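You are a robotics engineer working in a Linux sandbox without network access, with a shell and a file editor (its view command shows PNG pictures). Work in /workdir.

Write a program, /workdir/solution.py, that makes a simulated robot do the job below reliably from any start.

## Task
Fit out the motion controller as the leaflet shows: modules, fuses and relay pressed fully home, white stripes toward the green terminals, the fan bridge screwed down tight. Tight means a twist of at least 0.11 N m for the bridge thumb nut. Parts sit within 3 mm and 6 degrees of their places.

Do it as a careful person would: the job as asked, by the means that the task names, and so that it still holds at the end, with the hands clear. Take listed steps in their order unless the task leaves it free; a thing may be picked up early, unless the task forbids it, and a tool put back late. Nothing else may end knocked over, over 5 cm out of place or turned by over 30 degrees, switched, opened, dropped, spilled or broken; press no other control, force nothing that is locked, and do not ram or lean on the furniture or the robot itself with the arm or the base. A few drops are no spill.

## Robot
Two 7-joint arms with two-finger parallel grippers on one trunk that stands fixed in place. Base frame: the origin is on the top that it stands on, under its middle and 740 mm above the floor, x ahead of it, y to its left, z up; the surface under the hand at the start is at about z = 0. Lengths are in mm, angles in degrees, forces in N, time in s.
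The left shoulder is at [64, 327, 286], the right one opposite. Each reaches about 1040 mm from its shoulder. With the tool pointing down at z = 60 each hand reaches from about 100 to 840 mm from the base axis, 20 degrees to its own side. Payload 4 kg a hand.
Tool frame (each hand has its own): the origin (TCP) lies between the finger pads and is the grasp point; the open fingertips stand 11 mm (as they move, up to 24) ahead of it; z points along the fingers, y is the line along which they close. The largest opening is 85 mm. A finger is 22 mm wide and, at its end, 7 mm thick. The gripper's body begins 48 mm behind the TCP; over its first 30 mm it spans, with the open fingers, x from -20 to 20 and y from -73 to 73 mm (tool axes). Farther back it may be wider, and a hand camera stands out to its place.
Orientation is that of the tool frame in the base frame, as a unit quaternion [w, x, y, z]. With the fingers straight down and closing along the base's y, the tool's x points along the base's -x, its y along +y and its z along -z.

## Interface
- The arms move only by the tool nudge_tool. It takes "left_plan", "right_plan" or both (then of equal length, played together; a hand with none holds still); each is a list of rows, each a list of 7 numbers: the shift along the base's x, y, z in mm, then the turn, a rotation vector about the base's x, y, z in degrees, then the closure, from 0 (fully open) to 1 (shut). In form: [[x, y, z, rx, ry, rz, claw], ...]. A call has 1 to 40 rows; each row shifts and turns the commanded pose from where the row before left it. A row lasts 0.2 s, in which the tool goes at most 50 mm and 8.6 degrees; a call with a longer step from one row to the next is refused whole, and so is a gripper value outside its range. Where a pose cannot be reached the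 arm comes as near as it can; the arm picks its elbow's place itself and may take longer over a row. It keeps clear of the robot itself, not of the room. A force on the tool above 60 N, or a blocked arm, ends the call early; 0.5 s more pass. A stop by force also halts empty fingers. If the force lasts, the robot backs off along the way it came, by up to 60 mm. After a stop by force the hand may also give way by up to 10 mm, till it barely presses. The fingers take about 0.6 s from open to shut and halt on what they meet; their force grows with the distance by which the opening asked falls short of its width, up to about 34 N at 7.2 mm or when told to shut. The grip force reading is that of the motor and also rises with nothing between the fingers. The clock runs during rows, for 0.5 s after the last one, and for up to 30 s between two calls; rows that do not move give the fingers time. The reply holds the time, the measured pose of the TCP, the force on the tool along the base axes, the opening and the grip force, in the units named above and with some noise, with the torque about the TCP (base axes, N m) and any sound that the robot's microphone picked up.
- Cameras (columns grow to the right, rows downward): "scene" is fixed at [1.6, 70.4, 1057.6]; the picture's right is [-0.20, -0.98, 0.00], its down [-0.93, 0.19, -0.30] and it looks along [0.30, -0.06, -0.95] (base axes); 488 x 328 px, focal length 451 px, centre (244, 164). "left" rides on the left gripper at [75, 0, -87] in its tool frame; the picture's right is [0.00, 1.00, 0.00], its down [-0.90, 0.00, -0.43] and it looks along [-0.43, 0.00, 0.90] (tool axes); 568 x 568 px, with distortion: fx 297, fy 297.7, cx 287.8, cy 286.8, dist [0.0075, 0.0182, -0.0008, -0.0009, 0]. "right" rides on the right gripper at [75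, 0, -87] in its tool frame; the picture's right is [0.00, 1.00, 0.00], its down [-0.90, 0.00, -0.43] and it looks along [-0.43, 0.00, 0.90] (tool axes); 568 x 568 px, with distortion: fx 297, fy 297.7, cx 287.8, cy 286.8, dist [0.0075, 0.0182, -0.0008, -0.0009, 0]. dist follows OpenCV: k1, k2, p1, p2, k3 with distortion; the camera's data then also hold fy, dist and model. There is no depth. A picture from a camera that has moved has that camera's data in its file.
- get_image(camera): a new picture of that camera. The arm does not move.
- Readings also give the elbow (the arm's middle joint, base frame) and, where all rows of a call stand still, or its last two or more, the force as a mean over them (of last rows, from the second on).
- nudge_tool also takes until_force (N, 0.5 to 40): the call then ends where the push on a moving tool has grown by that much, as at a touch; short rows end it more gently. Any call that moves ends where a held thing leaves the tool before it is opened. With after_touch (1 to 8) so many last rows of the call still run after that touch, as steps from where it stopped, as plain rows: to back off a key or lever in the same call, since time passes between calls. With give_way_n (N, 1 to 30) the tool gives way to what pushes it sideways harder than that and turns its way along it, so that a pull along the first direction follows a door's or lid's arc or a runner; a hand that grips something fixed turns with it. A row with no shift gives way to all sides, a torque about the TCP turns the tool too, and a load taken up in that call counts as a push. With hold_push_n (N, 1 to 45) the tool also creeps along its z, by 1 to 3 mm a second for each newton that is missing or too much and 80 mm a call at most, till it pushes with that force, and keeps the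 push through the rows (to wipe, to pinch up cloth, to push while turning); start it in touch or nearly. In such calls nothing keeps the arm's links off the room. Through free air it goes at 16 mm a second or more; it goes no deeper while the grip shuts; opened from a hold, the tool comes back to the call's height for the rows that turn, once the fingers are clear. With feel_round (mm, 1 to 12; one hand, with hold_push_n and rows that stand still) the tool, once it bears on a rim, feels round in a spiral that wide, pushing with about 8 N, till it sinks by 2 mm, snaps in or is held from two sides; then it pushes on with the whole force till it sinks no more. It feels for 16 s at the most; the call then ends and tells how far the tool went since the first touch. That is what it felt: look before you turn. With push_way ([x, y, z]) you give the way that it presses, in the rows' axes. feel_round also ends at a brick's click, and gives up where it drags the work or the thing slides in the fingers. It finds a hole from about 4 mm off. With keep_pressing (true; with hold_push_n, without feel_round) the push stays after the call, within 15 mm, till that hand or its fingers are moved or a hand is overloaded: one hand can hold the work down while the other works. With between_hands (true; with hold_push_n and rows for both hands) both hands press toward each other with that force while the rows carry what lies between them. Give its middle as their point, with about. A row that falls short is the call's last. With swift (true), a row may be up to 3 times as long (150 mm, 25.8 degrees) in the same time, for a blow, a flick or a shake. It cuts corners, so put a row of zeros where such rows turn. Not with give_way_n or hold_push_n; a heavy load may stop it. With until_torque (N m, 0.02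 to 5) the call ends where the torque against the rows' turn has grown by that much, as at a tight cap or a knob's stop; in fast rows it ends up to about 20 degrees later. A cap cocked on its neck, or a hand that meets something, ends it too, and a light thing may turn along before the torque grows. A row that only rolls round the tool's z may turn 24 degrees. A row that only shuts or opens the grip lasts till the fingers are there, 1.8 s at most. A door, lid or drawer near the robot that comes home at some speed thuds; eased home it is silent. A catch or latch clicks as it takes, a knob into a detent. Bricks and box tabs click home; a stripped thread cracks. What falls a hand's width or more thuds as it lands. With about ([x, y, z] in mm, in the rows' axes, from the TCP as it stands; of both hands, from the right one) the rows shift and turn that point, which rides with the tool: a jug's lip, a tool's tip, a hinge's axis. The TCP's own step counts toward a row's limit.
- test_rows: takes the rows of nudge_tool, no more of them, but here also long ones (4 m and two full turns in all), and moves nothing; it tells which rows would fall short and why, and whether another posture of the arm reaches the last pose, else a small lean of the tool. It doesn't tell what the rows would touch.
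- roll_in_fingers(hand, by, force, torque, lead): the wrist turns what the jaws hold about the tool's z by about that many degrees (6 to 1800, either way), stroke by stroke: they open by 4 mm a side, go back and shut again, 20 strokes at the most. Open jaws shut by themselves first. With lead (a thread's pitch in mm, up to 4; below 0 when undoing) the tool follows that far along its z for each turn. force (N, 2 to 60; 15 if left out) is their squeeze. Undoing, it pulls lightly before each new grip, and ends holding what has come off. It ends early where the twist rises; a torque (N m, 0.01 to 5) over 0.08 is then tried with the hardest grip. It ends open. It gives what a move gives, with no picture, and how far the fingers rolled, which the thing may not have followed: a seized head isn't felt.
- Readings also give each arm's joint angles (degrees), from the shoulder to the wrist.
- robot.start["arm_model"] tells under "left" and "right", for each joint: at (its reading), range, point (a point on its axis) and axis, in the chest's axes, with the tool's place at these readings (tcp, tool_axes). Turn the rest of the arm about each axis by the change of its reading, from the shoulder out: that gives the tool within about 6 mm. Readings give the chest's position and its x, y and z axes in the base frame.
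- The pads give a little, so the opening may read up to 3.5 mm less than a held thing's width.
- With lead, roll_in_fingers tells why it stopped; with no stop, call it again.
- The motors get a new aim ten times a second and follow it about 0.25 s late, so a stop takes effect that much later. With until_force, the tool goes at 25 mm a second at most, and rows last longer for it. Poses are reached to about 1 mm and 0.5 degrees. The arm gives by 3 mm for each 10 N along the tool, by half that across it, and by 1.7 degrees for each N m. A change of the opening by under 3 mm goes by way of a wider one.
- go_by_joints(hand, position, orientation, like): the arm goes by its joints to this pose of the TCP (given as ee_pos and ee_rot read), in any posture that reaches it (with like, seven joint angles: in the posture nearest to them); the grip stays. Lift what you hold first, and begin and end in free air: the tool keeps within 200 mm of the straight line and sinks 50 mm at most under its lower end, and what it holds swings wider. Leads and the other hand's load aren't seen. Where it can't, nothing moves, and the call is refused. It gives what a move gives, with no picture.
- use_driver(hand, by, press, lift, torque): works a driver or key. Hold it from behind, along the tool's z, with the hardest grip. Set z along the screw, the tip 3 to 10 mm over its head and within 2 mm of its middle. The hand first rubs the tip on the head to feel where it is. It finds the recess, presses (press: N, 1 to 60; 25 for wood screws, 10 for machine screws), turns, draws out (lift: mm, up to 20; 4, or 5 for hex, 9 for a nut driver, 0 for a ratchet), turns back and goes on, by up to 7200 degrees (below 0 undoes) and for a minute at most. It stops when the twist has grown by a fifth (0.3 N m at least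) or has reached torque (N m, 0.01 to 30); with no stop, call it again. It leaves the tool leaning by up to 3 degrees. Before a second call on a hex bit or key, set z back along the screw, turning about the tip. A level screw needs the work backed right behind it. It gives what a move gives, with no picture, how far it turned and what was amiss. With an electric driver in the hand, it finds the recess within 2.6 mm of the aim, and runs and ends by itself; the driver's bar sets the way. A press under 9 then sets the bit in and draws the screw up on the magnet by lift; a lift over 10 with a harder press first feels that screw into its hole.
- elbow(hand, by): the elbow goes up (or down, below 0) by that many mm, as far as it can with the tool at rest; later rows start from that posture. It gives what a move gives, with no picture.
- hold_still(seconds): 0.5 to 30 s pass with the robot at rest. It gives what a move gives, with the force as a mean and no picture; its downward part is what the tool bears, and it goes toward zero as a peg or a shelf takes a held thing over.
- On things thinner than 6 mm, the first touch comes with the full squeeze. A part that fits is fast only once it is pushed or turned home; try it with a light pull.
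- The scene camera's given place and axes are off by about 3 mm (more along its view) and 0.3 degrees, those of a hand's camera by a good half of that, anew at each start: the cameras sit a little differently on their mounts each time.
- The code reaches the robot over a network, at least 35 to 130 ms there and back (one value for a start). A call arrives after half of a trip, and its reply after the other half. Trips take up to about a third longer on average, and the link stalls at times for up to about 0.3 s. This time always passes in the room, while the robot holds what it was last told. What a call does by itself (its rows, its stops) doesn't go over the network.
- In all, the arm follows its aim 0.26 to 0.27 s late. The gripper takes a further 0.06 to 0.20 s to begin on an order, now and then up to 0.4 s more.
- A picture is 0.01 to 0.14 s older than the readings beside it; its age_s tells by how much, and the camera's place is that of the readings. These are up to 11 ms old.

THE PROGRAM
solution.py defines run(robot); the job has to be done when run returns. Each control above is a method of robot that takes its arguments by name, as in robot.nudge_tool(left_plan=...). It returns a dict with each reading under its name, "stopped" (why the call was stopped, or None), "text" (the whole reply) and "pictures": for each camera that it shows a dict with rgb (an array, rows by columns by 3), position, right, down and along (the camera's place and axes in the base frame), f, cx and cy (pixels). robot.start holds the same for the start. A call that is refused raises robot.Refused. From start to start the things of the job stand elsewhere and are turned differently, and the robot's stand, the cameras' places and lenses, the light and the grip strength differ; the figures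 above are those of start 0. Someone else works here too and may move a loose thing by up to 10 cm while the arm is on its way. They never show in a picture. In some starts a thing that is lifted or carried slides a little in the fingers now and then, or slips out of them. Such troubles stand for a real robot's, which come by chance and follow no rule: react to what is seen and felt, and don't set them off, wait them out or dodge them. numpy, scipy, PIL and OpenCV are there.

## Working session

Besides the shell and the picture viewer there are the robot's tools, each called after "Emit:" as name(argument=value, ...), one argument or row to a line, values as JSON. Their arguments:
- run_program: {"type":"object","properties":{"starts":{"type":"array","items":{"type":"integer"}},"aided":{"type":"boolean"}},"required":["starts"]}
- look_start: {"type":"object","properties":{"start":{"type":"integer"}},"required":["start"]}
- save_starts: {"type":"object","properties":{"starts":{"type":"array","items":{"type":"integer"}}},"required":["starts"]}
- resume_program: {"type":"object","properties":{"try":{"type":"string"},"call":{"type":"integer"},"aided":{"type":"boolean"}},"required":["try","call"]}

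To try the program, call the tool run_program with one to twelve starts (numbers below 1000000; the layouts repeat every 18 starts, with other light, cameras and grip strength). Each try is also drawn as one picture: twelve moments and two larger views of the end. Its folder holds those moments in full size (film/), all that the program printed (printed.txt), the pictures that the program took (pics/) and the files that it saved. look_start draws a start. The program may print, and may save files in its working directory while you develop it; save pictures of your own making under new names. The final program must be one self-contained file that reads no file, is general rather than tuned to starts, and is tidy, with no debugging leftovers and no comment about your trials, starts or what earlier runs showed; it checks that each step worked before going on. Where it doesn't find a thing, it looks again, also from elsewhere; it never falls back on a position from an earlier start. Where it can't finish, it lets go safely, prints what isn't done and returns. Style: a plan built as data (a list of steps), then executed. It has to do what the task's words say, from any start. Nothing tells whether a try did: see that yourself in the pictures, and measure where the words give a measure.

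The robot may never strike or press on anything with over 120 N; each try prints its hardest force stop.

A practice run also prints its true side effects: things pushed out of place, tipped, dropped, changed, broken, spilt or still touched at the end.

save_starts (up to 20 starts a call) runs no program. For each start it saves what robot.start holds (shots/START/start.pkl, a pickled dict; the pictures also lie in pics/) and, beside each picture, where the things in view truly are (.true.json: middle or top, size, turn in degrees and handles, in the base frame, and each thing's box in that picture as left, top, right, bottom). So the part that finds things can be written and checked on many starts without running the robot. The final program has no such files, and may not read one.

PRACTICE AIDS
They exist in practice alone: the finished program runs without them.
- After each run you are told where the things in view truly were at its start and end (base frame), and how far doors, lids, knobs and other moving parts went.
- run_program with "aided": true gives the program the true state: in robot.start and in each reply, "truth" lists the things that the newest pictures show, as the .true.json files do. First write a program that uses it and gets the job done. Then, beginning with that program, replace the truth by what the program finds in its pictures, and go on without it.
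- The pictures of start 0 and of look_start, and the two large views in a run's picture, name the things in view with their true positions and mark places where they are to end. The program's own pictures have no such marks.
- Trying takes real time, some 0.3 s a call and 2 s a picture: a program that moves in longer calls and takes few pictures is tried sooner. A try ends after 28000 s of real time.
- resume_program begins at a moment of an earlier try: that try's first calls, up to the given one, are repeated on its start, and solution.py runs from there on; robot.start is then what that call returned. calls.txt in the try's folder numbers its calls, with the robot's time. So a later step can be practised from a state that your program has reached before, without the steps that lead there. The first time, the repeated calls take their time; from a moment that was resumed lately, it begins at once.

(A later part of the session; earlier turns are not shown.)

```bash
cd /workdir && ls src tools && wc -l src/*.py && cat src/j_handling.py
```

```text
src:
a_geometry.py
b_arms.py
c_shapes.py
d_vision.py
e_finding.py
f_world.py
g_routes.py
h_hands.py
i_looking.py
j_handling.py
k_plan.py

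tools:
__pycache__
ba.py
brief.sh
build.sh
data.py
dev.py
dev.sh
hooks.py
kin.py
montage.py
replay.py
   110 src/a_geometry.py
   186 src/b_arms.py
   248 src/c_shapes.py
   254 src/d_vision.py
   361 src/e_finding.py
   143 src/f_world.py
   223 src/g_routes.py
   195 src/h_hands.py
   154 src/i_looking.py
   284 src/j_handling.py
    96 src/k_plan.py
  2254 total


# ---------------------------------------------------------------- handling parts

HEAVIEST = 1.1  # more than any part weighs


@dataclass
class Hold:
    """A part in a hand."""

    thing: Thing
    leg: Leg
    inside: np.ndarray  # the part's pose in the tool frame

    @property
    def hand(self):
        return self.leg.hand

    @property
    def pose(self):
        return self.hand.tool @ self.inside

    @property
    def firm(self):
        return self.hand.claw == 1 and self.leg.widths[0] < self.hand.width < self.leg.widths[1]

    def tool_for(self, T):
        return T @ inv(self.inside)

    def above(self, T):
        return self.pose[2, 3] - T[2, 3]

    def lower(self, T, touch):
        """Goes straight down till the part touches, at the latest somewhat under the height of T."""
        self.hand.move(shift(z=-self.above(T) - 0.45 * touch) @ self.hand.aim, step=3, touch=touch)


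def press(hold, seat):
    """Presses a module, relay or fuse into its socket. One that is in it already may have snapped before."""
    hand, fresh = hold.hand, hold.above(seat) > 2
    hand.sounds.discard("snap")
    hold.lower(seat, 12)
    if "snap" not in hand.sounds and hold.above(seat) > 3:
        hand.push_down(18, feel_round=3)
    if hold.above(seat) < 4:
        hand.push_down(14, rows=4)
    if "snap" not in hand.sounds and hold.above(seat) < 4:
        hand.push_down(28)
    if "snap" not in hand.sounds and (fresh or hold.above(seat) > 1):
        raise Failed("it did not snap into its socket")


def slide(hold, seat, short=0):
    """Slides a part down its studs to so far short of its seat. It feels round widely on their tips, narrowly on their shoulders."""
    for _ in range(6):
        hold.lower(seat, 4)
        if hold.above(seat) < short + 1.3:
            return
        force, feel = (9, 3) if hold.pose[2, 3] > STUD_SHOULDER + 2 else (6, 1)
        hold.hand.push_down(force, feel_round=feel)
    raise Failed("it did not slide down")


def screw(hold, seat):
    """Puts a thumb nut on its thread and turns it tight."""
    slide(hold, seat, THREAD_LENGTH + 1)
    if not any(hold.hand.roll(1300, THREAD_PITCH, NUT_TORQUE) for _ in range(3)):
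        raise Failed("it did not get tight")


class Fitter(Scout):
    """Picks parts up, turns them over where need be, and brings them home."""

    def pick(self, thing, leg):
        """Shuts a hand on a part, after a last look."""
        hand, tool = leg.hand, leg.start @ leg.grasp
        self.go(hand, leg.courses)
        start = self.seen_at(hand.look(), thing, leg.start, (0.5, 0.5, 0.001, 0.001, 0.001, 1.5))
        if start is None or np.any(np.greater(gap(start, leg.start), (2.5, 8))):
            raise Failed("it is not where it was")
        tool = start @ leg.grasp
        hand.grip(leg.opening)
        hand.move(raised(tool, 35))
        try:
            hand.move(tool, step=4, touch=4)
            if gap(hand.tool, tool)[0] > (2 if hand.stopped else 4):
                raise Failed("the fingers met something" if hand.stopped else "the arm fell short of it")
            hand.grip(0)
            hold = Hold(thing, replace(leg, start=start), inv(hand.tool) @ start)
            hold.inside = shift(y=-(hold.inside @ leg.grasp)[1, 3]) @ hold.inside
            if not hold.firm:
                raise Failed(f"the fingers shut to {hand.width:.0f} mm, which doesn't fit the part")
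        except Failed:
            self.withdraw(leg)
            raise
        return hold

    def withdraw(self, leg):
        leg.hand.grip(leg.opening)
        leg.hand.move(raised(leg.hand.aim, RETREAT), step=15)

    def ways_onto(self, tray, hold, room):
        """The (cost, poses) by which the free hand's shut fingers come down aslant where they can best keep a tray from lifting."""
        def leverage(spot):
            to_edges = [np.r_[high[:2] - place[:2], high[:2] + place[:2]] for place in carry(inv(tray.pose), [hold.pose[:3, 3], spot])]
            return np.max(to_edges[0] / to_edges[1])

        high, ticks, courses = tray.kind.shape.high, range(-60, 61, 10), []
        spots = sorted(carry(tray.pose, [(x, y, 0) for x in ticks for y in ticks]), key=leverage)[:130]
        ground, things, points = self.world.ground().grown(2), Room(self.world.relief()), np.vstack([BODY_POINTS, finger_points(0)])
        holder = KDTree(carry(hold.hand.tool, np.vstack([BODY_POINTS, finger_points(round(hold.hand.width))])))
        for yaw, (lean, roll) in itertools.product(range(-10, 191, 20), ((30, 90), (30, 270), (30, 180), (40, 180), (42, 0), (53, 0))):
            slant = turn(Z, -hold.hand.side * yaw) @ turn(Y, lean) @ DOWN @ turn(Z, roll) @ shift(z=-tip_reach(0))
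            for spot in spots:
                over = shift(*spot + (2 - ground.clearance(spot + carry(slant, finger_points(0)))) * Z) @ slant
                clear = over @ shift(z=-160)
                fits = things.cost(over, 0) < 12 and room.headroom(clear) > 20
                if fits and np.isinf(holder.query(carry(over, points), distance_upper_bound=14)[0]).all():
                    courses.append((60 * leverage(spot), [clear, over]))
                    break
        return courses

    def unplug(self, hold, tray):
        """Pulls a part out of its holder while the other hand keeps the tray down."""
        hand, helper, relief = hold.hand, self.other(hold.hand), self.world.relief()
        for shape, T in hand.shapes():
            relief.add(shape, T)
        room = Room(relief)
        courses = [(cost, course) for cost, course in self.ways_onto(tray, hold, room) if np.isfinite(helper.strain(course))]
        if not courses:
            raise Stuck("it is stuck in its holder, and the other hand can't get at the tray")
        try:
            clear, over = helper.travel(courses, room)
            try:
                helper.grip(0)
                helper.move(over, shift(z=-12) @ over, step=5, touch=4)
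                helper.push_down(40, rows=10, keep_pressing=True)
                hand.move(raised(hand.aim, 26), step=2, touch=24)
                hand.sounds.discard("pop")
            finally:
                helper.move(over, clear, step=15)
                helper.grip(FULL_OPENING)
        finally:
            self.park(helper, room)

    def take_up(self, hold):
        """Gets the part a little way off the table, or out of its holder on a tray."""
        hand, start = hold.hand, hold.hand.aim
        hold.thing.driven = False
        trays = [thing for thing in self.world.things[1:] if thing.kind.flat and thing.bears(hold.thing)]
        for tray in (*trays, None):
            hand.move(raised(hand.aim, 10), step=5, touch=5)
            if not hand.stopped and hand.weigh() < HEAVIEST:
                return
            hand.move(start, step=3)
            if tray:
                self.unplug(hold, tray)
        raise Stuck("it is stuck")

    def bring(self, hold, T, height):
        """Lifts the part and takes it to that height over a pose."""
        hand, tool = hold.hand, hold.tool_for(T)
        self.take_up(hold)
        hand.move(raised(hand.aim, LIFT - 10), step=15)
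        shape = hold.thing.kind.shape
        load = carry(hold.inside, box_points(shape.low, shape.high, 10))
        hand.travel([(0, [raised(tool, max(height, LIFT)), tool])], Room(self.world.relief(hold.thing)), load)
        if not hold.firm:
            raise Failed("it slipped out of the fingers")
        if height < LIFT:
            hand.move(raised(tool, height), step=5, touch=5)
        if hand.stopped and gap(hand.tool, tool)[0] > 7:
            raise Failed("something is in the way")

    def look_in_hand(self, hold):
        """Corrects the part's pose in the hand, freely if it is seen to have slid. Returns the view."""
        hand, shape = hold.hand, hold.thing.kind.shape
        view, spreads = hand.look(), ((0.4, 0.3, 0.3, 0.4, 0.6, 0.6), (0.4, 0.3, 4, 0.6, 1.5, 0.8))
        poses = [refine([view], [shape], hold.pose, spread, hand.tool, strict=True) for spread in spreads]
        hold.inside = inv(hand.tool) @ poses[np.argmin(mismatches([view], shape, poses) + (0, 0.12))]
        return view.behind([(shape, hold.pose)])

    def put_down(self, hold, T):
        self.bring(hold, T, 8)
        hold.hand.move(raised(hold.tool_for(T), -3), step=3, touch=2.5)

    def line_up(self, hold, step):
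        """Takes the part to just over its socket or studs. Returns its seat."""
        board, hand, height = self.world.board, hold.hand, step.entry - step.seat
        local = inv(board.pose) @ hold.leg.target
        self.bring(hold, hold.leg.target, height + 12)
        self.follow_board(self.look_in_hand(hold))
        tool = hold.tool_for(board.pose @ local)
        if np.any(np.greater(gap(tool, board.pose @ local @ hold.leg.grasp), (6, 14))):
            raise Failed("it has slid too far in the fingers")
        hand.move(shift(z=height + 4) @ tool)
        return board.pose @ local

    def carry_out(self, thing, leg, step):
        """One leg of the part's route. After a mishap the part goes back where it lay, unless it is in its place."""
        hold = self.pick(thing, leg)
        try:
            if leg.last:
                step.means(hold, leg.target if step.entered(self.world.board, thing.pose) else self.line_up(hold, step))
                thing.driven = True
            else:
                self.put_down(hold, leg.target)
                thing.mishaps, thing.fetched = 0, not leg.routed
        except Failed as trouble:
            if hold.firm and not isinstance(trouble, Stuck) and not step.entered(self.world.board, hold.pose):
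                with contextlib.suppress(Failed):
                    self.put_down(hold, hold.leg.start)
            raise
        finally:
            thing.pose = hold.pose
            if not step.entered(self.world.board, hold.pose):
                thing.pose = thing.kind.settled(hold.pose, float(self.world.ground().under(thing.centre)))
            self.withdraw(leg)

    def check(self, hand, thing, step):
        """Looks whether the part that the hand has just left is home."""
        hand.grip(FULL_OPENING)
        view, board = hand.look(), self.world.board
        self.follow_board(view.behind([(thing.kind.shape, thing.pose)]))
        seat = min(thing.kind.twins(step.seat_on(board)), key=lambda T: gap(T, thing.pose)[1])
        T = self.seen_at(view, thing, seat, (0.15, 0.15, 3, 1, 1, 1))
        if T is None or not step.home(board, T):
            raise Failed("it is not seen to be home")
        thing.pose, thing.fitted = seat, True

    def left_of(self, plan):
        """The steps that aren't done. After a pop, which tells that something has left its socket, all are pressed anew."""
        plugs = [step.part for step in plan if step.means is press]
        for hand in (hand for hand in self.hands if "pop" in hand.sounds):
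            hand.sounds.discard("pop")
            for thing in (thing for thing in self.world.things if thing.kind.name in plugs):
                thing.driven = thing.fitted = False
        fitted = [thing for thing in self.world.things if thing.fitted]
        return [step for step in plan if not any(t.kind.name == step.part and step.home(self.world.board, t.pose) for t in fitted)]

    def choose(self, step):
        """The part for a step: one that is in its place already, else the one that promises least trouble."""
        board = self.world.board
        things = [thing for thing in self.world.loose if thing.kind.name == step.part]
        if not things:
            raise Lost("it is not to be seen")
        return min(things, key=lambda thing: np.linalg.norm(thing.centre - step.seat_on(board)[:3, 3]) + 60 * thing.mishaps
                   + 2 * angle(thing.kind.plain(thing.pose)[:3, 2], Z) - 1000 * step.entered(board, thing.pose))

    def next_leg(self, thing, step):
        """The part to move next, and how: the one for the step or, if no hand can get at it, one beside it."""
        world, kind = self.world, thing.kind
        tilts = np.array([angle(T[:3, 2], Z) for T in (np.eye(4), *kind.rests)]) - angle(thing.pose[:3, 2], Z)
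        if step.entered(world.board, thing.pose):
            stops = (0,)
        elif thing.mishaps % 6 >= 4:
            stops = ()
        else:
            stops = (0, 1, 2) if np.abs(tilts).min() < 4 or kind.shape.radius > 50 else (1, 0, 2)
        for part in (thing, *world.beside(thing)):
            leg = Router(world, self.hands, part, step.seat_on(world.board)).first_leg(stops if part is thing else ())
            if leg:
                return part, leg
        thing.mishaps += 1
        raise Failed("no hand can get hold of it where it lies")

    def advance(self, step):
        """Takes a part one leg further. Tells whether the step is done."""
        thing, board = self.choose(step), self.world.board
        self.inspect(thing)
        if thing.driven and step.home(board, thing.pose):
            thing.pose, thing.fitted = step.seat_on(board), True
            return True
        thing, leg = self.next_leg(thing, step)
        try:
            self.carry_out(thing, leg, step)
        except Failed:
            thing.mishaps += 1
            thing.misses += [(leg.hand, T @ leg.grasp) for T in (leg.start, leg.target)]
            raise
        if leg.last:
            self.check(leg.hand, thing, step)
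        return leg.last
```

```bash
cd /workdir && cat src/h_hands.py && cat src/k_plan.py && cat tools/hooks.py && cat tmp/x_head.py && cat tmp/exp.py
```

```text
# ---------------------------------------------------------------- the hands

STILL, MOST_ROWS = [0.0] * 6, 40
RANDOM = np.random.default_rng(0)


def upright_at(place):
    """Courses that end at a place with the fingers down."""
    return [(0, [shift(*place) @ turn(Z, yaw) @ DOWN]) for yaw in range(0, 360, 30)]


class Hand:
    """One arm with its gripper and camera: its latest readings and its moves."""

    def __init__(self, robot, name):
        self.robot, self.name, self.side = robot, name, 1 if name == "left" else -1
        self.arm = Arm(robot.start["arm_model"][name], robot.start["chest position"])
        self.camera = Camera(robot.start["pictures"][name])
        self.claw, self.parked, self.stopped, self.sounds = 0.0, False, None, set()
        self.park = np.array([200, 600 * self.side, 390])
        self.read(robot.start)
        self.aim = self.tool

    def read(self, reply):
        w, *xyz = reply[self.name + "_ee_rot"]
        self.tool = pose(reply[self.name + "_ee_pos"], Rotation.from_quat([*xyz, w]).as_matrix())
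        self.joints, self.width = np.array(reply[self.name + "_joint angles"]), reply[self.name + "_width"]

    def call(self, control, aim=None, may_stop=False, **arguments):
        """Gives an order after which the tool is to be at aim, or wherever it comes to. Returns the reply."""
        reply = control(**{name: value for name, value in arguments.items() if value is not None})
        self.read(reply)
        self.stopped = reply["stopped"]
        self.sounds |= {sound for sound in ("snap", "pop") if sound in reply["text"]}
        self.aim = self.tool if self.stopped or aim is None else aim
        if self.stopped and "left the tool" in self.stopped:
            raise Failed("it slipped out of the fingers")
        if self.stopped and not may_stop:
            raise Failed(self.stopped)
        return reply

    def plan(self, rows):
        return {self.name + "_plan": [[*map(float, row), self.claw] for row in rows]}

    def nudge(self, rows, aim=None, **options):
        self.call(self.robot.nudge_tool, aim, any(options.values()), **self.plan(rows), **options)

    def rows_through(self, poses, step, twist=8.4):
        """Rows that take the tool straight from pose to pose, none of them longer than the step and the twist."""
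        rows = []
        for start, end in zip([self.aim, *poses], poses):
            row = np.r_[end[:3, 3] - start[:3, 3], rotvec(end[:3, :3] @ start[:3, :3].T)]
            count = int(max(np.linalg.norm(row[:3]) / step, np.linalg.norm(row[3:]) / twist)) + 1
            rows += [row / count] * count
        return rows

    def move(self, *poses, step=48, touch=None):
        """Goes straight through the poses, by so much a row. With touch, it ends where it meets that force."""
        rows = self.rows_through(poses, step)
        for first in range(0, len(rows), MOST_ROWS - 1):
            self.nudge(rows[first:first + MOST_ROWS - 1] + [STILL], poses[-1], until_force=touch)
            if self.stopped:
                break

    def in_reach(self, poses):
        """Whether the robot could take the tool straight through the poses."""
        try:
            return "fall short" not in self.robot.test_rows(**self.plan(self.rows_through(poses, 2000, 180)))["text"]
        except self.robot.Refused:
            return False

    def set_opening(self, opening):
        """Takes effect with the next rows."""
        self.claw = float(np.clip(1 - opening / FULL_OPENING, 0, 1))

    def grip(self, opening):
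        self.set_opening(opening)
        self.nudge([STILL], self.aim)

    def push_down(self, force, rows=7, **options):
        self.nudge([STILL] * rows, hold_push_n=force, push_way=[0, 0, -1], **options)

    def weigh(self):
        return -self.call(self.robot.hold_still, self.aim, seconds=2.5)[self.name + "_mean force"][2]

    def roll(self, degrees, lead, torque):
        """Screws what is between the fingers onward and leaves them open. Tells whether the twist has reached the torque."""
        reply = self.call(self.robot.roll_in_fingers, may_stop=True, hand=self.name, by=degrees, lead=lead, force=15, torque=torque)
        self.set_opening(self.width)
        return "torque asked for" in reply["text"]

    def look(self):
        rgb = self.robot.get_image(camera=self.name)["pictures"][self.name]["rgb"]
        return View(self.camera, rgb, self.tool).behind([(hand_shape(self.width), self.tool)])

    def shapes(self):
        """Gripper, wrist and forearm, each as (shape, pose)."""
        axes, ends = self.arm.links(self.joints[None])
        return [(hand_shape(self.width), self.tool), (WRIST, self.tool), (FOREARM, pose(ends[0, 2], axes[0, 3]))]

    def strain(self, course):
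        """The least strain of a course; infinite if it comes near to where the other hand is parked."""
        ends = carry(course[-1], [(0, 0, 0), (0, 0, -self.arm.hand)])
        other = self.park * (1, -1, 1) + [(0, 0, 0), (0, 0, self.arm.hand)]
        free = np.linalg.norm(ends[:, None] - other, axis=2).min() > 260
        return self.arm.course(course)[1].min(initial=np.inf) if free else np.inf

    def clear_between(self, start, end, room, load):
        """Whether arm and hand stay clear of things, and the hand near to the straight line, as the joints turn from start to end."""
        postures = np.linspace(start, end, 20)
        path, apart = self.arm.tools(postures), self.arm.apart(self.arm.links(postures)[1])
        places = np.array(path)[:, :3, 3]
        stray = np.linalg.norm(places[:, None] - np.linspace(places[0], places[-1]), axis=2).min(1).max()
        if stray > 190 or places[:, 2].min() < places[[0, -1], 2].min() - 45 or apart.min() < min(40, *apart[[0, -1]] - 5):
            return False
        least = np.minimum(np.minimum(room.headrooms(path[0], load), room.headrooms(path[-1], load)) - 3, 20)
        return all(np.all(room.headrooms(T, load) > least) for T in path)

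    def turn_joints(self, T, posture):
        """Goes to a pose by the joints; tells whether the robot took the order."""
        x, y, z, w = Rotation.from_matrix(T[:3, :3]).as_quat()
        try:
            self.call(self.robot.go_by_joints, T, hand=self.name, position=T[:3, 3].tolist(), orientation=[w, x, y, z],
                      like=posture.tolist())
        except self.robot.Refused:
            return False
        return True

    def swing(self, course, room, load, posture):
        """Goes to the start of a course by the joints, if that way is clear."""
        lack = 45 - room.headroom(self.aim, load)
        if lack > 3:
            self.move(shift(z=min(lack, 100)) @ self.aim)
        return self.clear_between(self.joints, posture, room, load) and self.turn_joints(course[0], posture)

    def glide(self, course, room, load, long_way):
        """Goes to the start of a course on a straight line, low over what is in between, if all of it is in reach."""
        line = arc(self.aim, course[0], long_way)
        lifts = room.lifts(line, load)
        path = [shift(z=lift) @ T for lift, T in zip(lifts, line)]
        ahead = [path[0], *every(4, path), *course]
        now, worst = (self.arm.follow(self.joints[None], poses)[1].item() for poses in ([], ahead))
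        if lifts.max() > 200 or worst > max(now + 5, BEYOND) or not self.in_reach([path[0], *every(9, path), *course]):
            return False
        self.move(path[0], *every(3, path), course[0])
        if self.claw == 1 and np.all(np.less(gap(self.tool, course[0]), (5, 3))):
            return True
        return self.turn_joints(course[0], self.joints) or np.all(np.less(gap(self.tool, course[0]), (3, 2)))

    def detour(self, courses, room, load):
        """Goes to some posture from which the joints' way to one of the courses is clear."""
        postures = [posture for _, _, posture in self.swings(courses)[:12:2]]
        for spread, posture in itertools.product(np.linspace(0.3, 2, 60), postures):
            via = (self.joints + posture) / 2 + RANDOM.normal(0, spread, 7) * (20, 20, 10, 20, 10, 10, 10)
            T = self.arm.tools(via[None])[0]
            fit = self.arm.follow(via[None], [])[1] < 60 and 50 < room.headroom(T, load) < 300 and self.strain([T]) < 60
            if fit and all(self.clear_between(*ends, room, load) for ends in ((self.joints, via), (via, posture))):
                if self.turn_joints(T, via):
                    return

    def swings(self, courses):
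        """The best (cost, course, posture). A load is rather glided than swung."""
        ways = [(cost + strain + 0.15 * np.abs(posture - self.joints).max() + (200 if self.claw == 1 else 15), course, posture)
                for cost, course in courses for posture, strain in zip(*self.arm.course(course))]
        return sorted(ways, key=lambda way: way[0])[:40]

    def glides(self, courses):
        """The best (cost, course, long way)."""
        ways = []
        for (cost, course), long_way in itertools.product(courses, (False, True)):
            line = arc(self.aim, course[0], long_way)
            joints, on_the_way = self.arm.follow(self.joints[None], every(6, line))
            strain = max(0.6 * on_the_way.item(), self.arm.follow(joints, course)[1].item())
            ways.append((cost + strain + 0.15 * len(line), course, long_way))
        return sorted(ways, key=lambda way: way[0])[:8]

    def go_at_once(self, courses, room, load):
        """Takes the best way that is open. Returns its course, or None."""
        ways = [(*way, self.swing) for way in self.swings(courses)] + [(*way, self.glide) for way in self.glides(courses)]
        return next((course for _, course, how, go in sorted(ways, key=lambda way: way[0]) if go(course, room, load, how)), None)

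    def travel(self, courses, room, load=NO_LOAD):
        """Goes to the start of the best of the (cost, poses), in a posture that suits all its poses. Returns these."""
        self.parked = False
        for attempt in range(5):
            if attempt % 2:
                self.detour(courses, room, load)
            elif attempt:
                self.go_at_once(upright_at((380, 150 * self.side, 220) + RANDOM.uniform(-40, 40, 3)), room, load)
            course = self.go_at_once(courses, room, load)
            if course:
                return course
        raise Failed("the arm found no way there")


# ---------------------------------------------------------------- the plan

THREAD_PITCH, THREAD_LENGTH, NUT_TORQUE = 0.8, 4.6, 0.16
ROUNDS = 18


@dataclass(frozen=True)
class Step:
    """A part and its place: x and y on the board, and the heights of its foot where it enters and where it is home."""

    part: str
    place: str
    at: tuple
    entry: float
    seat: float
    means: Callable

    def __str__(self):
        return f"{self.part} ({self.place})"

    def seat_on(self, board):
        return board.pose @ shift(*self.at, self.seat)

    def offset(self, board, T):
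        """How far a pose is beside the seat, above it, and turned from it."""
        kind = KINDS[self.part]
        local = inv(self.seat_on(board)) @ kind.plain(T)
        return np.linalg.norm(local[:2, 3]), local[2, 3], turns_between(kind, local[None, :3, :3], np.eye(3)[None]).item()

    def entered(self, board, T):
        return bool(np.all(np.less(self.offset(board, T), (3, self.entry - self.seat - 1.5, 10))))

    def home(self, board, T):
        return bool(np.all(np.less(np.abs(self.offset(board, T)), (2, 1.6, 5))))


def make_plan(driver_colours):
    """The leaflet's steps. Bars on the board tell which colour of driver goes where."""
    plugs = [(f"{colour} driver", f"axis {k + 1}") for k, colour in enumerate(driver_colours)]
    plugs += [("blue fuse", "15 A"), ("yellow fuse", "20 A"), ("relay", "relay"), ("radio", "radio"), ("processor", "processor")]
    studs = (("first stud", (-STUD_X, STUD_Y)), ("second stud", (STUD_X, STUD_Y)))
    return [
        *[Step(part, f"{socket} socket", SOCKETS[socket][0], SOCKET_TOP, 14.0, press) for part, socket in plugs],
        *[Step("spacer", stud, at, STUD_TOP, BOARD_TOP, slide) for stud, at in studs],
        Step("fan bridge", "both studs", (0, STUD_Y), STUD_TOP, 41.6, slide),
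        *[Step("thumb nut", stud, at, STUD_TOP, 45.6, screw) for stud, at in studs],
    ]


def parts_for(driver_colours):
    return [step.part for step in make_plan(driver_colours)]


def execute(fitter, step):
    """Goes at a step till it is done; where something is lost, or mishaps pile up, the table is looked over anew."""
    mishaps, lost = 0, False
    for _ in range(ROUNDS):
        try:
            if lost:
                lost = False
                fitter.survey(parts_for)
            if fitter.advance(step):
                return True
        except Failed as trouble:
            print(f"{step}: {trouble}")
            mishaps += 1
            lost = isinstance(trouble, Lost) or mishaps % 4 == 0
    return False


def first_survey(fitter):
    for _ in range(3):
        try:
            fitter.survey(parts_for)
            return True
        except Failed as trouble:
            print(f"Survey: {trouble}")
    return False


def run(robot):
    fitter = Fitter(robot)
    if first_survey(fitter):
        left = plan = make_plan(fitter.driver_colours)
        for _ in range(3 * len(plan)):
            if not (left and execute(fitter, left[0])):
                break
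            print(f"Fitted: {left[0]}")
            left = fitter.left_of(plan)
        print("Not done: " + ", ".join(map(str, left)) if left else "The controller is fitted out.")
    else:
        print("Not done: nothing is fitted, as the controller was not found.")
    for hand in fitter.hands:
        fitter.park(hand)


# ================================================================ DEV HOOKS
LIMIT_MIN, STEPS, DROPS = eval(open('/workdir/tmp/dev.txt').read())
import os, pickle, time, traceback, resource
np.set_printoptions(suppress=True, linewidth=200, precision=1)
_N = {'red driver module':'red driver','purple driver module':'purple driver','processor module':'processor','radio module':'radio','brass spacer':'spacer','bridge thumb nut':'thumb nut','motion controller':'controller'}
class D: n = 0; t = 0; truth = None; looks = []; f = None; joints = {}; a = q = 0; t0 = time.time(); limit = LIMIT_MIN * 60
def log(*a):
    if D.f is None: D.f = open('log.txt', 'w')
    print(f'{D.n:4d} {D.t:6.0f}', *a, file=D.f, flush=True)
class Proxy:
    def __init__(s, r): s.r = r; s.start = r.start; s.Refused = r.Refused
    def __getattr__(s, name):
        def f(**kw):
            if time.time() - D.t0 > D.limit + 120: raise Timeout
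            try: rep = getattr(s.r, name)(**kw)
            except s.r.Refused as e:
                log('REFUSED', name, str(e)[:150], np.array(kw.get('position', 0)), np.array(kw.get('like', 0)), 'from', D.joints.get(kw.get('hand'))); raise
            if name == 'test_rows': D.n += 1; 'short' in rep['text'] and log('short', rep['text'][-150:]); return rep
            D.n += 1; dt = rep.get('time_s', D.t) - D.t; D.t += dt
            if name == 'get_image': D.truth = rep.get('truth'); return rep
            h = kw.get('hand') or ('left' if 'left_plan' in kw else 'right')
            if name == 'hold_still': log('   . weigh', rep['left_mean force'][2], rep['right_mean force'][2]); return rep
            if kw.get('until_force') == 24: log('   . both', [(rep[k + '_ee_pos'], rep[k + '_wrist_force']) for k in HANDS])
            D.joints[h] = np.array(rep[h + '_joint angles'])
            extra = [l[:70] for l in rep['text'].split('\n') if not l.startswith(('left_', 'right_', 'chest', 'time_s', 'left j', 'right j', 'truth'))]
            opts = {k: v for k, v in kw.items() if k in ('until_force', 'hold_push_n', 'feel_round', 'by')}
            log('   .', name[:5], h[0], opts or '', np.array(rep[h + '_ee_pos']), 'F', np.array(rep[h + '_wrist_force']), 'w', rep[h + '_width'], extra or '', f'{dt:.0f}s' if name[0] == 'g' else '')
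            return rep
        return f
def versus(kind, T):
    c = carry(T, kind.shape.centre); yaw = np.degrees(np.arctan2(T[1, 0], T[0, 0])); s = f'{c} T{angle(T[:3, 2], Z):.0f} yaw{yaw:.0f}'
    ts = [t for t in D.truth or [] if _N.get(t['name'], t['name']) == kind.name]
    if ts:
        t = min(ts, key=lambda t: np.linalg.norm(c - t['centre'])); s += f" | err {c - t['centre']} true T{t.get('tilt')} yaw{t.get('yaw')}"
    return s
def wrap(owner, name, after=None, before=None):
    old = owner[name] if isinstance(owner, dict) else getattr(owner, name)
    def new(*a, **k):
        t0 = time.process_time(); b = before(*a, **k) if before else None
        try: r = old(*a, **k)
        except Failed as e: log('FAIL in', name, ':', e); raise
        if after: after(r, time.process_time() - t0, b, *a, **k)
        return r
    owner.__setitem__(name, new) if isinstance(owner, dict) else setattr(owner, name, new)
def _look(v, dt, b, hand):
    D.looks.append(dict(n=D.n, hand=hand.name, tool=v.tool, width=hand.width, truth=D.truth)); v.n = D.n
    with open('looks.pkl', 'ab') as f: pickle.dump(D.looks[-1], f)
wrap(Hand, 'look', _look)
wrap(globals(), 'locate', lambda T, dt, b, views, kind, T0, *a: log('locate', kind.name, f'q{D.q:.1f} a{D.a:.2f}', 'NONE near ' + versus(kind, T0) if T is None else versus(kind, T), f'{dt:.0f}s'))
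wrap(globals(), 'agreement', lambda m, *a: setattr(D, 'a', m))
wrap(globals(), 'present', None, lambda *a: setattr(D, 'a', 0))
def _tl(T): return round(angle(T[:3, 2], -Z))
wrap(Router, 'first_leg', lambda g, dt, b, r, n: log('NO LEG') if g is None else log('leg', g.hand.name, 'last' if g.last else f'to {g.target[:3, 3]}', f'c{g.cost:.0f}+{g.whole_cost - g.cost:.0f} tilts {_tl(g.start @ g.grasp)},{_tl(g.target @ g.grasp)} w{g.widths[0]:.0f}-{g.widths[1]:.0f} o{g.opening:.1f}', 'grasp', g.grasp[:3, 3], f'{dt:.0f}s'))
wrap(Fitter, 'look_in_hand', lambda v, dt, b, s, h: log('in hand', offset_from(h.inside, b, carry(b, h.thing.kind.shape.centre)), versus(h.thing.kind, h.pose)), lambda s, h: h.inside.copy())
wrap(Scout, 'seen_at', lambda T, dt, b, s, v, th, T0, sp: log('seen', th.kind.name, None if T is None else offset_from(T, T0, carry(T0, th.kind.shape.centre)), f'q{D.q:.1f} a{D.a:.2f}'))
wrap(Scout, 'follow_board', lambda r, dt, b, s, v: log('board', offset_from(s.world.board.pose, b, b[:3, 3])[[0, 1, 5]], f'a{D.a:.2f}'), lambda s, v: s.world.board.pose)
wrap(globals(), 'judge', lambda m, *a: setattr(D, 'q', m.quality))
wrap(Hold, 'lower', lambda r, dt, b, h, T, touch: log('lowered', (inv(T) @ h.pose)[:3, 3]))
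wrap(Fitter, 'withdraw', None, lambda s, leg: log('release', (inv(leg.target) @ leg.hand.tool @ inv(leg.grasp))[:3, 3]))
def _late(*a):
    if time.time() - D.t0 > D.limit: raise Timeout
wrap(Scout, 'survey', None, _late)
wrap(Scout, 'survey', lambda r, dt, b, s, p: log('survey', f'{dt:.0f}s', s.driver_colours, [(t.kind.name, t.centre.round()[:2].tolist()) for t in s.world.things if not t.fitted], [h.camera.blur for h in s.hands]))
wrap(Hand, 'detour', lambda r, dt, b, h, *a: log('detour', h.joints, f'{dt:.0f}s'))
_nudge, _dice = Hand.nudge, np.random.default_rng()
def _dropping(s, rows, aim=None, **o):
    if s.claw == 1 and len(rows) > 3 and not any(o.values()) and _dice.random() < DROPS * len(rows) / 30:
        k = _dice.integers(2, len(rows)); plan = s.plan(rows[:k]); plan[s.name + '_plan'][-1][6] = 0.3; log('INJECTED DROP')
        s.call(s.robot.nudge_tool, None, **plan); s.turn_joints(s.tool, s.joints); raise Failed('it slipped out of the fingers (injected)')
    return _nudge(s, rows, aim, **o)
Hand.nudge = _dropping
wrap(Hand, 'glide', lambda r, dt, b, h, c, room, load, way: log('glide', bool(r), way, np.array(gap(h.tool, c[0])), h.joints))
wrap(Hand, 'swing', lambda r, dt, b, h, *a: r and log('swing', 'LOADED' * (h.claw == 1), h.joints))
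class Timeout(Exception): pass
def snapshot(s, step):
    w = s.world
    pickle.dump(dict(n=D.n, t=D.t, step=str(step), index=make_plan(s.driver_colours).index(step), colours=s.driver_colours, surveys=s.surveys, table={k: np.packbits(v) for k, v in vars(w.table).items()},
        things=[(t.kind.name, t.pose, t.driven, t.fitted, t.mishaps, [(h.name, T) for h, T in t.misses]) for t in w.things],
        hands=[(h.camera.mount, h.camera.gain, h.camera.blur, h.aim, h.claw, h.parked, h.joints, h.tool) for h in s.hands]), open(f'state{D.n}.pkl', 'wb'))
    log('=====', step, resource.getrusage(0).ru_maxrss // 1024, 'MB', f'real {time.time() - D.t0:.0f} cpu {time.process_time():.0f}')
    if time.time() - D.t0 > D.limit: raise Timeout
wrap(Fitter, 'advance', None, snapshot)
def restore(s, path):
    S = pickle.load(open(path, 'rb')); table = Table.__new__(Table)
    for k, v in S['table'].items(): setattr(table, k, np.unpackbits(v)[:GRID[..., 0].size].reshape(GRID.shape[:2]) > 0)
    s.world, s.driver_colours, s.surveys = World(table), S['colours'], S['surveys']; hs = {h.name: h for h in s.hands}
    s.world.things = [Thing(KINDS[n], T, d, f, False, *k, misses=[(hs[h], P) for h, P in m]) for n, T, d, f, *k, m in S['things']]
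    for h, v in zip(s.hands, S['hands']): h.camera.mount, h.camera.gain, h.camera.blur, h.aim, h.claw, h.parked, h.joints, h.tool = v
    D.n, D.t = S['n'], S['t']; return S['index']
_run = run
def run(robot):
    robot = Proxy(robot)
    try:
        if 'arm_model' in robot.start:
            pickle.dump({k: v for k, v in robot.start.items() if k != 'pictures'} | dict(pictures={h: dict(robot.start['pictures'][h], rgb=np.zeros((568, 568, 0))) for h in HANDS}), open('start.pkl', 'wb'))
            if STEPS is None: return _run(robot)
            fitter = Fitter(robot); first_survey(fitter); plan = make_plan(fitter.driver_colours)
            for k in STEPS:
                if not execute(fitter, plan[k]): break
                print('Fitted', plan[k])
            if os.path.exists('/workdir/tmp/exp.py'): exec(open('/workdir/tmp/exp.py').read(), globals() | dict(fitter=fitter, plan=plan))
            return
        folder, n, count = open('/workdir/tmp/resume.txt').read().split()[:3]
        first = pickle.load(open(f'/workdir/runs/{folder}/start.pkl', 'rb')); pickle.dump(first, open('start.pkl', 'wb'))
        robot.start = first | robot.start | dict(pictures=first['pictures']); fitter = Fitter(robot)
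        k = restore(fitter, f'/workdir/runs/{folder}/state{n}.pkl')
        for step in make_plan(fitter.driver_colours)[k:k + int(count)]:
            if not execute(fitter, step): break
            print('Fitted', step)
    except Timeout: print('dev time limit')
    except Exception: log(traceback.format_exc()); raise
import sys,pickle;sys.path.insert(0,'/workdir')
from devlib import *
def setup(robot):
    name=open('/workdir/tmp/resume.txt').read().split()[0]
    robot=Proxy(robot)
    first=pickle.load(open(f'/workdir/runs/{name}/start.pkl','rb'))
    robot.start=first|robot.start|dict(pictures=first['pictures']);f=Fitter(robot)
    import glob
    restore(f,glob.glob(f'/workdir/runs/{name}/state*.pkl')[0]);E=pickle.load(open(f'/workdir/runs/{name}/exp.pkl','rb'))
    h=[h for h in f.hands if h.name==E['hand']][0]
    old=Hand.read
    def read(s,r): old(s,r); s.tq=np.array(r[s.name+'_torque']); s.F=np.array(r[s.name+'_wrist_force']); s.rep=r
    Hand.read=read
    return f,h,E
w=fitter.world
cands=[(t,s) for s in plan for t in w.loose if t.kind.name==s.part and t.kind.name in('processor','yellow fuse')]
thing,step=max(cands,key=lambda c:c[0].centre[2])
print(execute(fitter,step),[str(s) for s in fitter.left_of(plan)])
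```

```bash
cd /workdir && cat tmp/resume.txt; ls runs | tail -20; ls tmp | tail -40; sed -n 108,130p runs/024_start24/calls.txt | cut -c1-200; grep -n "both\|hold_push_n': 40" runs/026_start24/log.txt runs/026_start26/log.txt | cut -c1-260
```

```text
021_start44
020_start42
020_start44
020_start45
020_start46
020_start48
020_start49
020_start50
020_start51
020_start52
020_start53
021_start42
021_start44
022_start44
023_start42
023_start44
024_start24
024_start26
025_start24
026_start24
026_start26
t61.py
t62.py
t63.py
t64.py
t65.py
t66.py
t67.py
t68.py
t7.py
t70.py
t71.py
t72.py
t73.py
t74.py
t75.py
t76.py
t77.py
t78.py
t79.py
t8.py
t80.py
t81.py
t82.py
t9.py
table0.pkl
table10.pkl
table12.pkl
table13.pkl
table16.pkl
table17.pkl
table2.pkl
table3.pkl
table4.pkl
table5.pkl
table6.pkl
table9.pkl
traya.png
trayb.png
v.py
x_head.py
108 195.8 s nudge_tool
109 197.0 s nudge_tool
110 198.2 s nudge_tool
111 201.2 s hold_still
112 202.8 s nudge_tool
113 203.3 s test_rows
114 208.3 s nudge_tool
115 209.2 s go_by_joints
116 210.8 s nudge_tool
117 216.2 s nudge_tool
118 218.8 s nudge_tool
119 222.2 s nudge_tool
120 224.6 s nudge_tool
121 226.0 s nudge_tool
122 226.2 s test_rows
123 231.4 s nudge_tool
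124 232.3 s go_by_joints
125 233.5 s nudge_tool
126 236.6 s hold_still
127 239.8 s nudge_tool
128 241.0 s nudge_tool
129 242.8 s nudge_tool
130 244.1 s nudge_tool
runs/026_start24/log.txt:102: 118    222    . nudge r {'hold_push_n': 40} [320.6  29.2  32.8] F [-3.9 -0.1 39.6] w 0.0  
runs/026_start24/log.txt:103: 119    226    . both [([381.9, 100.6, 70.3], [-2.1, -4.4, -21.3]), ([320.0, 28.7, 42.6], [-4.7, -2.5, 41.5])]
runs/026_start26/log.txt:159: 170    286    . nudge l {'hold_push_n': 40} [375.2 124.5  33.9] F [-5.2  4.4 41. ] w 0.0  
runs/026_start26/log.txt:160: 171    290    . both [([379.4, 121.8, 33.9], [1.9, -2.0, 40.8]), ([346.3, 47.5, 66.9], [-6.5, -1.7, -17.8])]
runs/026_start26/log.txt:203: 210    365    . nudge l {'hold_push_n': 40} [384.6 105.1  33. ] F [-3.4  3.6 39.9] w 0.1  
runs/026_start26/log.txt:204: 211    368    . both [([384.6, 105.1, 33.0], [-3.3, 3.4, 40.3]), ([357.7, 47.4, 82.2], [0.0, 1.2, -0.8])]
```

```bash
cd /workdir && grep -n "^ 1\(0[5-9]\|1[0-9]\|2[0-9]\) " runs/024_start24/log.txt | cut -c1-240; cat > solution.py <<'E'
import numpy as np
def run(robot):
    def show(tag, r):
        print(tag, r['time_s'], 'L', r['left_ee_pos'], r['left_wrist_force'], r['left_width'], 'R', r['right_ee_pos'], r['right_wrist_force'], r['stopped'], [l for l in r['text'].split('\n') if 'sound' in l or 'pop' in l])
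    show('start', robot.start)
    S=[0,0,0,0,0,0,1]
    for k in range(4):
        r=robot.nudge_tool(right_plan=[[0,0,-1,0,0,0,1]]*2+[S,S]); show('press', r)
        if r['right_wrist_force'][2]>28: break
    for k in range(14):
        r=robot.nudge_tool(left_plan=[[0,0,0.4,0,0,0,1]]*5+[S,S]); show('pull', r)
E
```

```text
89: 105    190 seen yellow fuse [ 0.1 -0.4  0.   0.  -0.   1.1] q2.4 a0.00
90: 106    192    . nudge l  [384.5 107.4 134.4] F [-1.  -0.1 -0.5] w 26.9  
91: 107    193    . nudge l  [384.2 104.8  78.6] F [ 0.   0.5 -0.3] w 26.9  
92: 108    196    . nudge l {'until_force': 4} [385.1 104.4  44.3] F [0.2 0.3 0.8] w 26.9  
93: 109    197    . nudge l  [385.  104.4  44.4] F [ 0.1 -0.7  0.2] w 19.5  
94: 110    198    . nudge l {'until_force': 5} [384.3 104.9  53.9] F [-0.7  0.  -2. ] w 19.5  
95: 111    201    . hold_ r  [ 200.  -599.2  390.3] F [ 0.1  0.4 -0.3] w 85.2  
96: 112    203    . nudge l  [384.3 103.7  44.6] F [-0.4 -0.2 -1.2] w 19.5  
97: 114    208    . nudge r  [309.8 -25.1 113.7] F [-0.5  0.4  0. ] w 85.2  
98: 115    209    . go_by r  [311.1 -23.5 114. ] F [ 0.2  0.2 -0.1] w 85.2  1s
99: 115    209 glide True False [0.3 0.3] [ 14.3  28.9 -11.6 138.  -97.8  30.7  70.3]
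100: 116    211    . nudge r  [311.1 -23.6 113.9] F [ 0.2 -0.3 -0.4] w 0.2  
101: 117    216    . nudge r {'until_force': 4} [311.7  34.6  31.6] F [-0.5  0.3  1.4] w 0.2 ['stopped in row 24 (right hand): the force on the tool changed by as mu'] 
102: 118    219    . nudge r {'hold_push_n': 32} [311.9  34.9  30.4] F [-2.7 -2.2 32. ] w 0.2  
103: 119    222    . nudge l {'until_force': 24} [383.5 105.5  67.5] F [  0.1  -0.3 -19.9] w 19.3  
104: 120    225    . nudge r  [310.3 -26.4 107.4] F [ 0.3 -0.4  0.2] w 0.2  
105: 121    226    . nudge r  [310.3 -26.3 107.1] F [ 0.  -0.3  0.5] w 85.3  
106: 123    231    . nudge r  [ 196.6 -601.8  384.5] F [ 0.4 -0.2 -0.9] w 85.3  
107: 124    232    . go_by r  [ 200.2 -599.9  390.2] F [-0.5 -0.3 -0.6] w 85.3  1s
108: 124    232 glide True False [0.3 0.3] [-21.3  -3.2  39.1  93.7   2.2  88.7 120.1]
109: 125    234    . nudge l {'until_force': 5} [384.8 105.9  80.6] F [ 0.1 -0.1 -1.9] w 19.3  
110: 126    237    . hold_ r  [ 200. -600.  390.] F [ 0.5  0.3 -0.1] w 85.3  
111: 127    240    . nudge l  [385.1 104.2  44.4] F [-0.2 -0.1  0.7] w 19.3  
112: 127    240 release [ -76.2 -179.2   -2.5]
113: 128    241    . nudge l  [385.1 104.2  44.5] F [-0.4  0.1  0.1] w 27.4  
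114: 129    243    . nudge l  [384.5 107.  109.1] F [ 0.2  0.5 -0.2] w 27.4  
115: 129    243 FAIL in advance : it is stuck
116: 129    243 ===== yellow fuse (20 A socket) 234 MB real 188 cpu 39
```

Emit:
resume_program(
  try="024_start24",
  call=117,
)

```text
start 24: the program ran to its end; ended at 250 s after 18 calls; force stops 0; side effects: ctl fuse6 is still touched; ctl driver4 is still touched; picture: runs/027_start24/film.png
truly, at the start (base frame, mm): motion controller middle [255.0, -138.0, 29.0], turned -174.0 degrees; brass spacer middle [421.0, -260.0, 15.0], turned 106.0 degrees; brass spacer middle [470.0, -188.0, 15.0], turned -128.0 degrees; fan bridge middle [348.0, -415.0, 24.0], turned 0.0 degrees; red driver module middle [218.0, 174.0, 11.0], turned 143.0 degrees; purple driver module middle [465.0, -12.0, 10.0], turned 173.0 degrees; red driver module middle [200.0, -277.0, 11.0], turned -93.0 degrees; purple driver module middle [445.0, -42.0, 11.0], turned -51.0 degrees; purple driver module middle [312.0, -6.0, 19.0], turned -5.0 degrees; blue fuse middle [182.0, 105.0, 3.0], turned 46.0 degrees; yellow fuse middle [384.0, 103.0, 21.0], turned 87.0 degrees; relay middle [364.0, 157.0, 23.0], turned -84.0 degrees; processor module middle [208.0, -6.0, 10.0], turned 108.0 degrees; radio module middle [171.0, 59.0, 10.0], turned -30.0 degrees; bridge thumb nut middle [361.0, -539.0, 8.0], turned -80.0 degrees; bridge thumb nut middle [457.0, -279.0, 8.0], turned -94.0 degrees
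truly, at the end (base frame, mm): motion controller middle [255.0, -138.0, 29.0], turned -174.0 degrees; brass spacer middle [421.0, -260.0, 15.0], turned 106.0 degrees; fan bridge middle [348.0, -415.0, 24.0], turned 0.0 degrees; red driver module middle [218.0, 174.0, 11.0], turned 143.0 degrees; purple driver module middle [465.0, -12.0, 10.0], turned 173.0 degrees; red driver module middle [200.0, -277.0, 11.0], turned -93.0 degrees; purple driver module middle [445.0, -42.0, 11.0], turned -51.0 degrees; purple driver module middle [312.0, -5.0, 19.0], turned -5.0 degrees; blue fuse middle [182.0, 105.0, 3.0], turned 46.0 degrees; yellow fuse middle [383.0, 104.0, 49.0], turned 87.0 degrees; relay middle [360.0, 247.0, 15.0], turned 77.0 degrees; processor module middle [208.0, -6.0, 10.0], turned 108.0 degrees; radio module middle [171.0, 59.0, 10.0], turned -30.0 degrees; bridge thumb nut middle [361.0, -539.0, 8.0], turned -80.0 degrees; module board middle [338.0, 91.0, 8.0], turned -89.0 degrees; controller leaflet middle [632.0, -126.0, 133.0], turned -91.0 degrees
start 216.2 L [384.3, 104.0, 44.8] [0.8, 0.3, -1.4] 19.6 R [311.6, 34.7, 31.7] [0.3, 0.4, 0.4] stopped in row 24 (right hand): the force on the tool changed by as much as was asked; the commanded pose now lies on the row's line, as far along as the tool got []
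press 217.6 L [384.4, 103.8, 45.0] [0.1, 0.8, -1.5] 18.8 R [311.1, 33.6, 31.3] [0.1, 0.7, 5.6] None []
press 219.0 L [384.5, 103.8, 44.9] [0.2, -0.2, -1.7] 18.8 R [311.1, 33.8, 31.0] [-0.6, 0.3, 11.0] None []
press 220.4 L [384.5, 103.8, 45.0] [-0.7, 0.7, -2.0] 18.8 R [311.2, 33.9, 30.9] [-0.6, -1.9, 13.2] None []
press 221.8 L [384.5, 103.8, 45.1] [1.3, 0.5, -1.7] 18.8 R [311.3, 34.0, 30.8] [-0.5, -0.2, 18.0] None []
pull 223.8 L [384.2, 104.2, 45.2] [2.1, -1.2, -4.1] 18.8 R [311.2, 34.2, 30.9] [-0.6, 0.1, 17.3] None []
pull 225.8 L [384.0, 104.0, 48.2] [-0.4, 0.3, -3.3] 18.8 R [311.3, 33.7, 31.0] [0.4, -0.9, 16.9] None []
pull 227.8 L [384.1, 104.1, 49.8] [0.2, -0.4, -5.5] 18.8 R [311.4, 33.2, 31.2] [-0.3, -3.8, 21.2] None []
pull 229.8 L [384.0, 103.9, 50.6] [0.0, 1.0, -7.8] 18.8 R [311.4, 33.2, 31.3] [-0.6, -3.9, 21.2] None []
pull 231.8 L [383.7, 104.5, 52.4] [-2.2, -1.3, -9.8] 18.8 R [311.2, 33.5, 31.8] [-2.5, -3.8, 21.2] None []
pull 233.7 L [384.1, 104.3, 53.8] [-0.9, -0.6, -11.0] 18.8 R [311.6, 33.4, 32.2] [0.0, -4.6, 22.5] None []
pull 235.8 L [384.4, 103.9, 55.7] [-1.2, 0.9, -12.1] 18.8 R [311.8, 33.2, 32.5] [-0.7, -4.9, 23.0] None []
pull 237.7 L [384.5, 103.8, 56.9] [-2.2, -0.1, -13.0] 18.8 R [311.9, 33.2, 33.0] [-2.1, -5.4, 22.5] None []
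pull 239.7 L [384.7, 103.9, 62.9] [1.0, -0.5, 0.3] 18.8 R [312.0, 34.5, 30.8] [-1.2, -1.1, 18.5] None []
pull 241.7 L [384.6, 103.9, 65.0] [-1.0, -0.1, 0.2] 18.8 R [312.0, 34.6, 30.8] [-0.3, -0.3, 18.2] None []
pull 243.7 L [383.8, 103.2, 67.0] [0.5, -0.6, 0.4] 18.8 R [312.0, 34.7, 30.8] [-0.8, -0.7, 18.8] None []
pull 245.7 L [384.4, 104.2, 69.3] [0.3, 0.1, -0.6] 18.8 R [311.9, 34.7, 30.8] [-0.9, -0.4, 19.3] None []
pull 247.7 L [383.6, 103.6, 71.6] [0.3, 0.0, -0.3] 18.8 R [311.9, 34.8, 30.8] [0.0, -1.2, 18.7] None []
pull 249.7 L [384.3, 104.1, 72.3] [-0.2, 0.3, 0.0] 18.8 R [311.9, 34.9, 30.8] [0.0, -0.5, 18.6] None []
```

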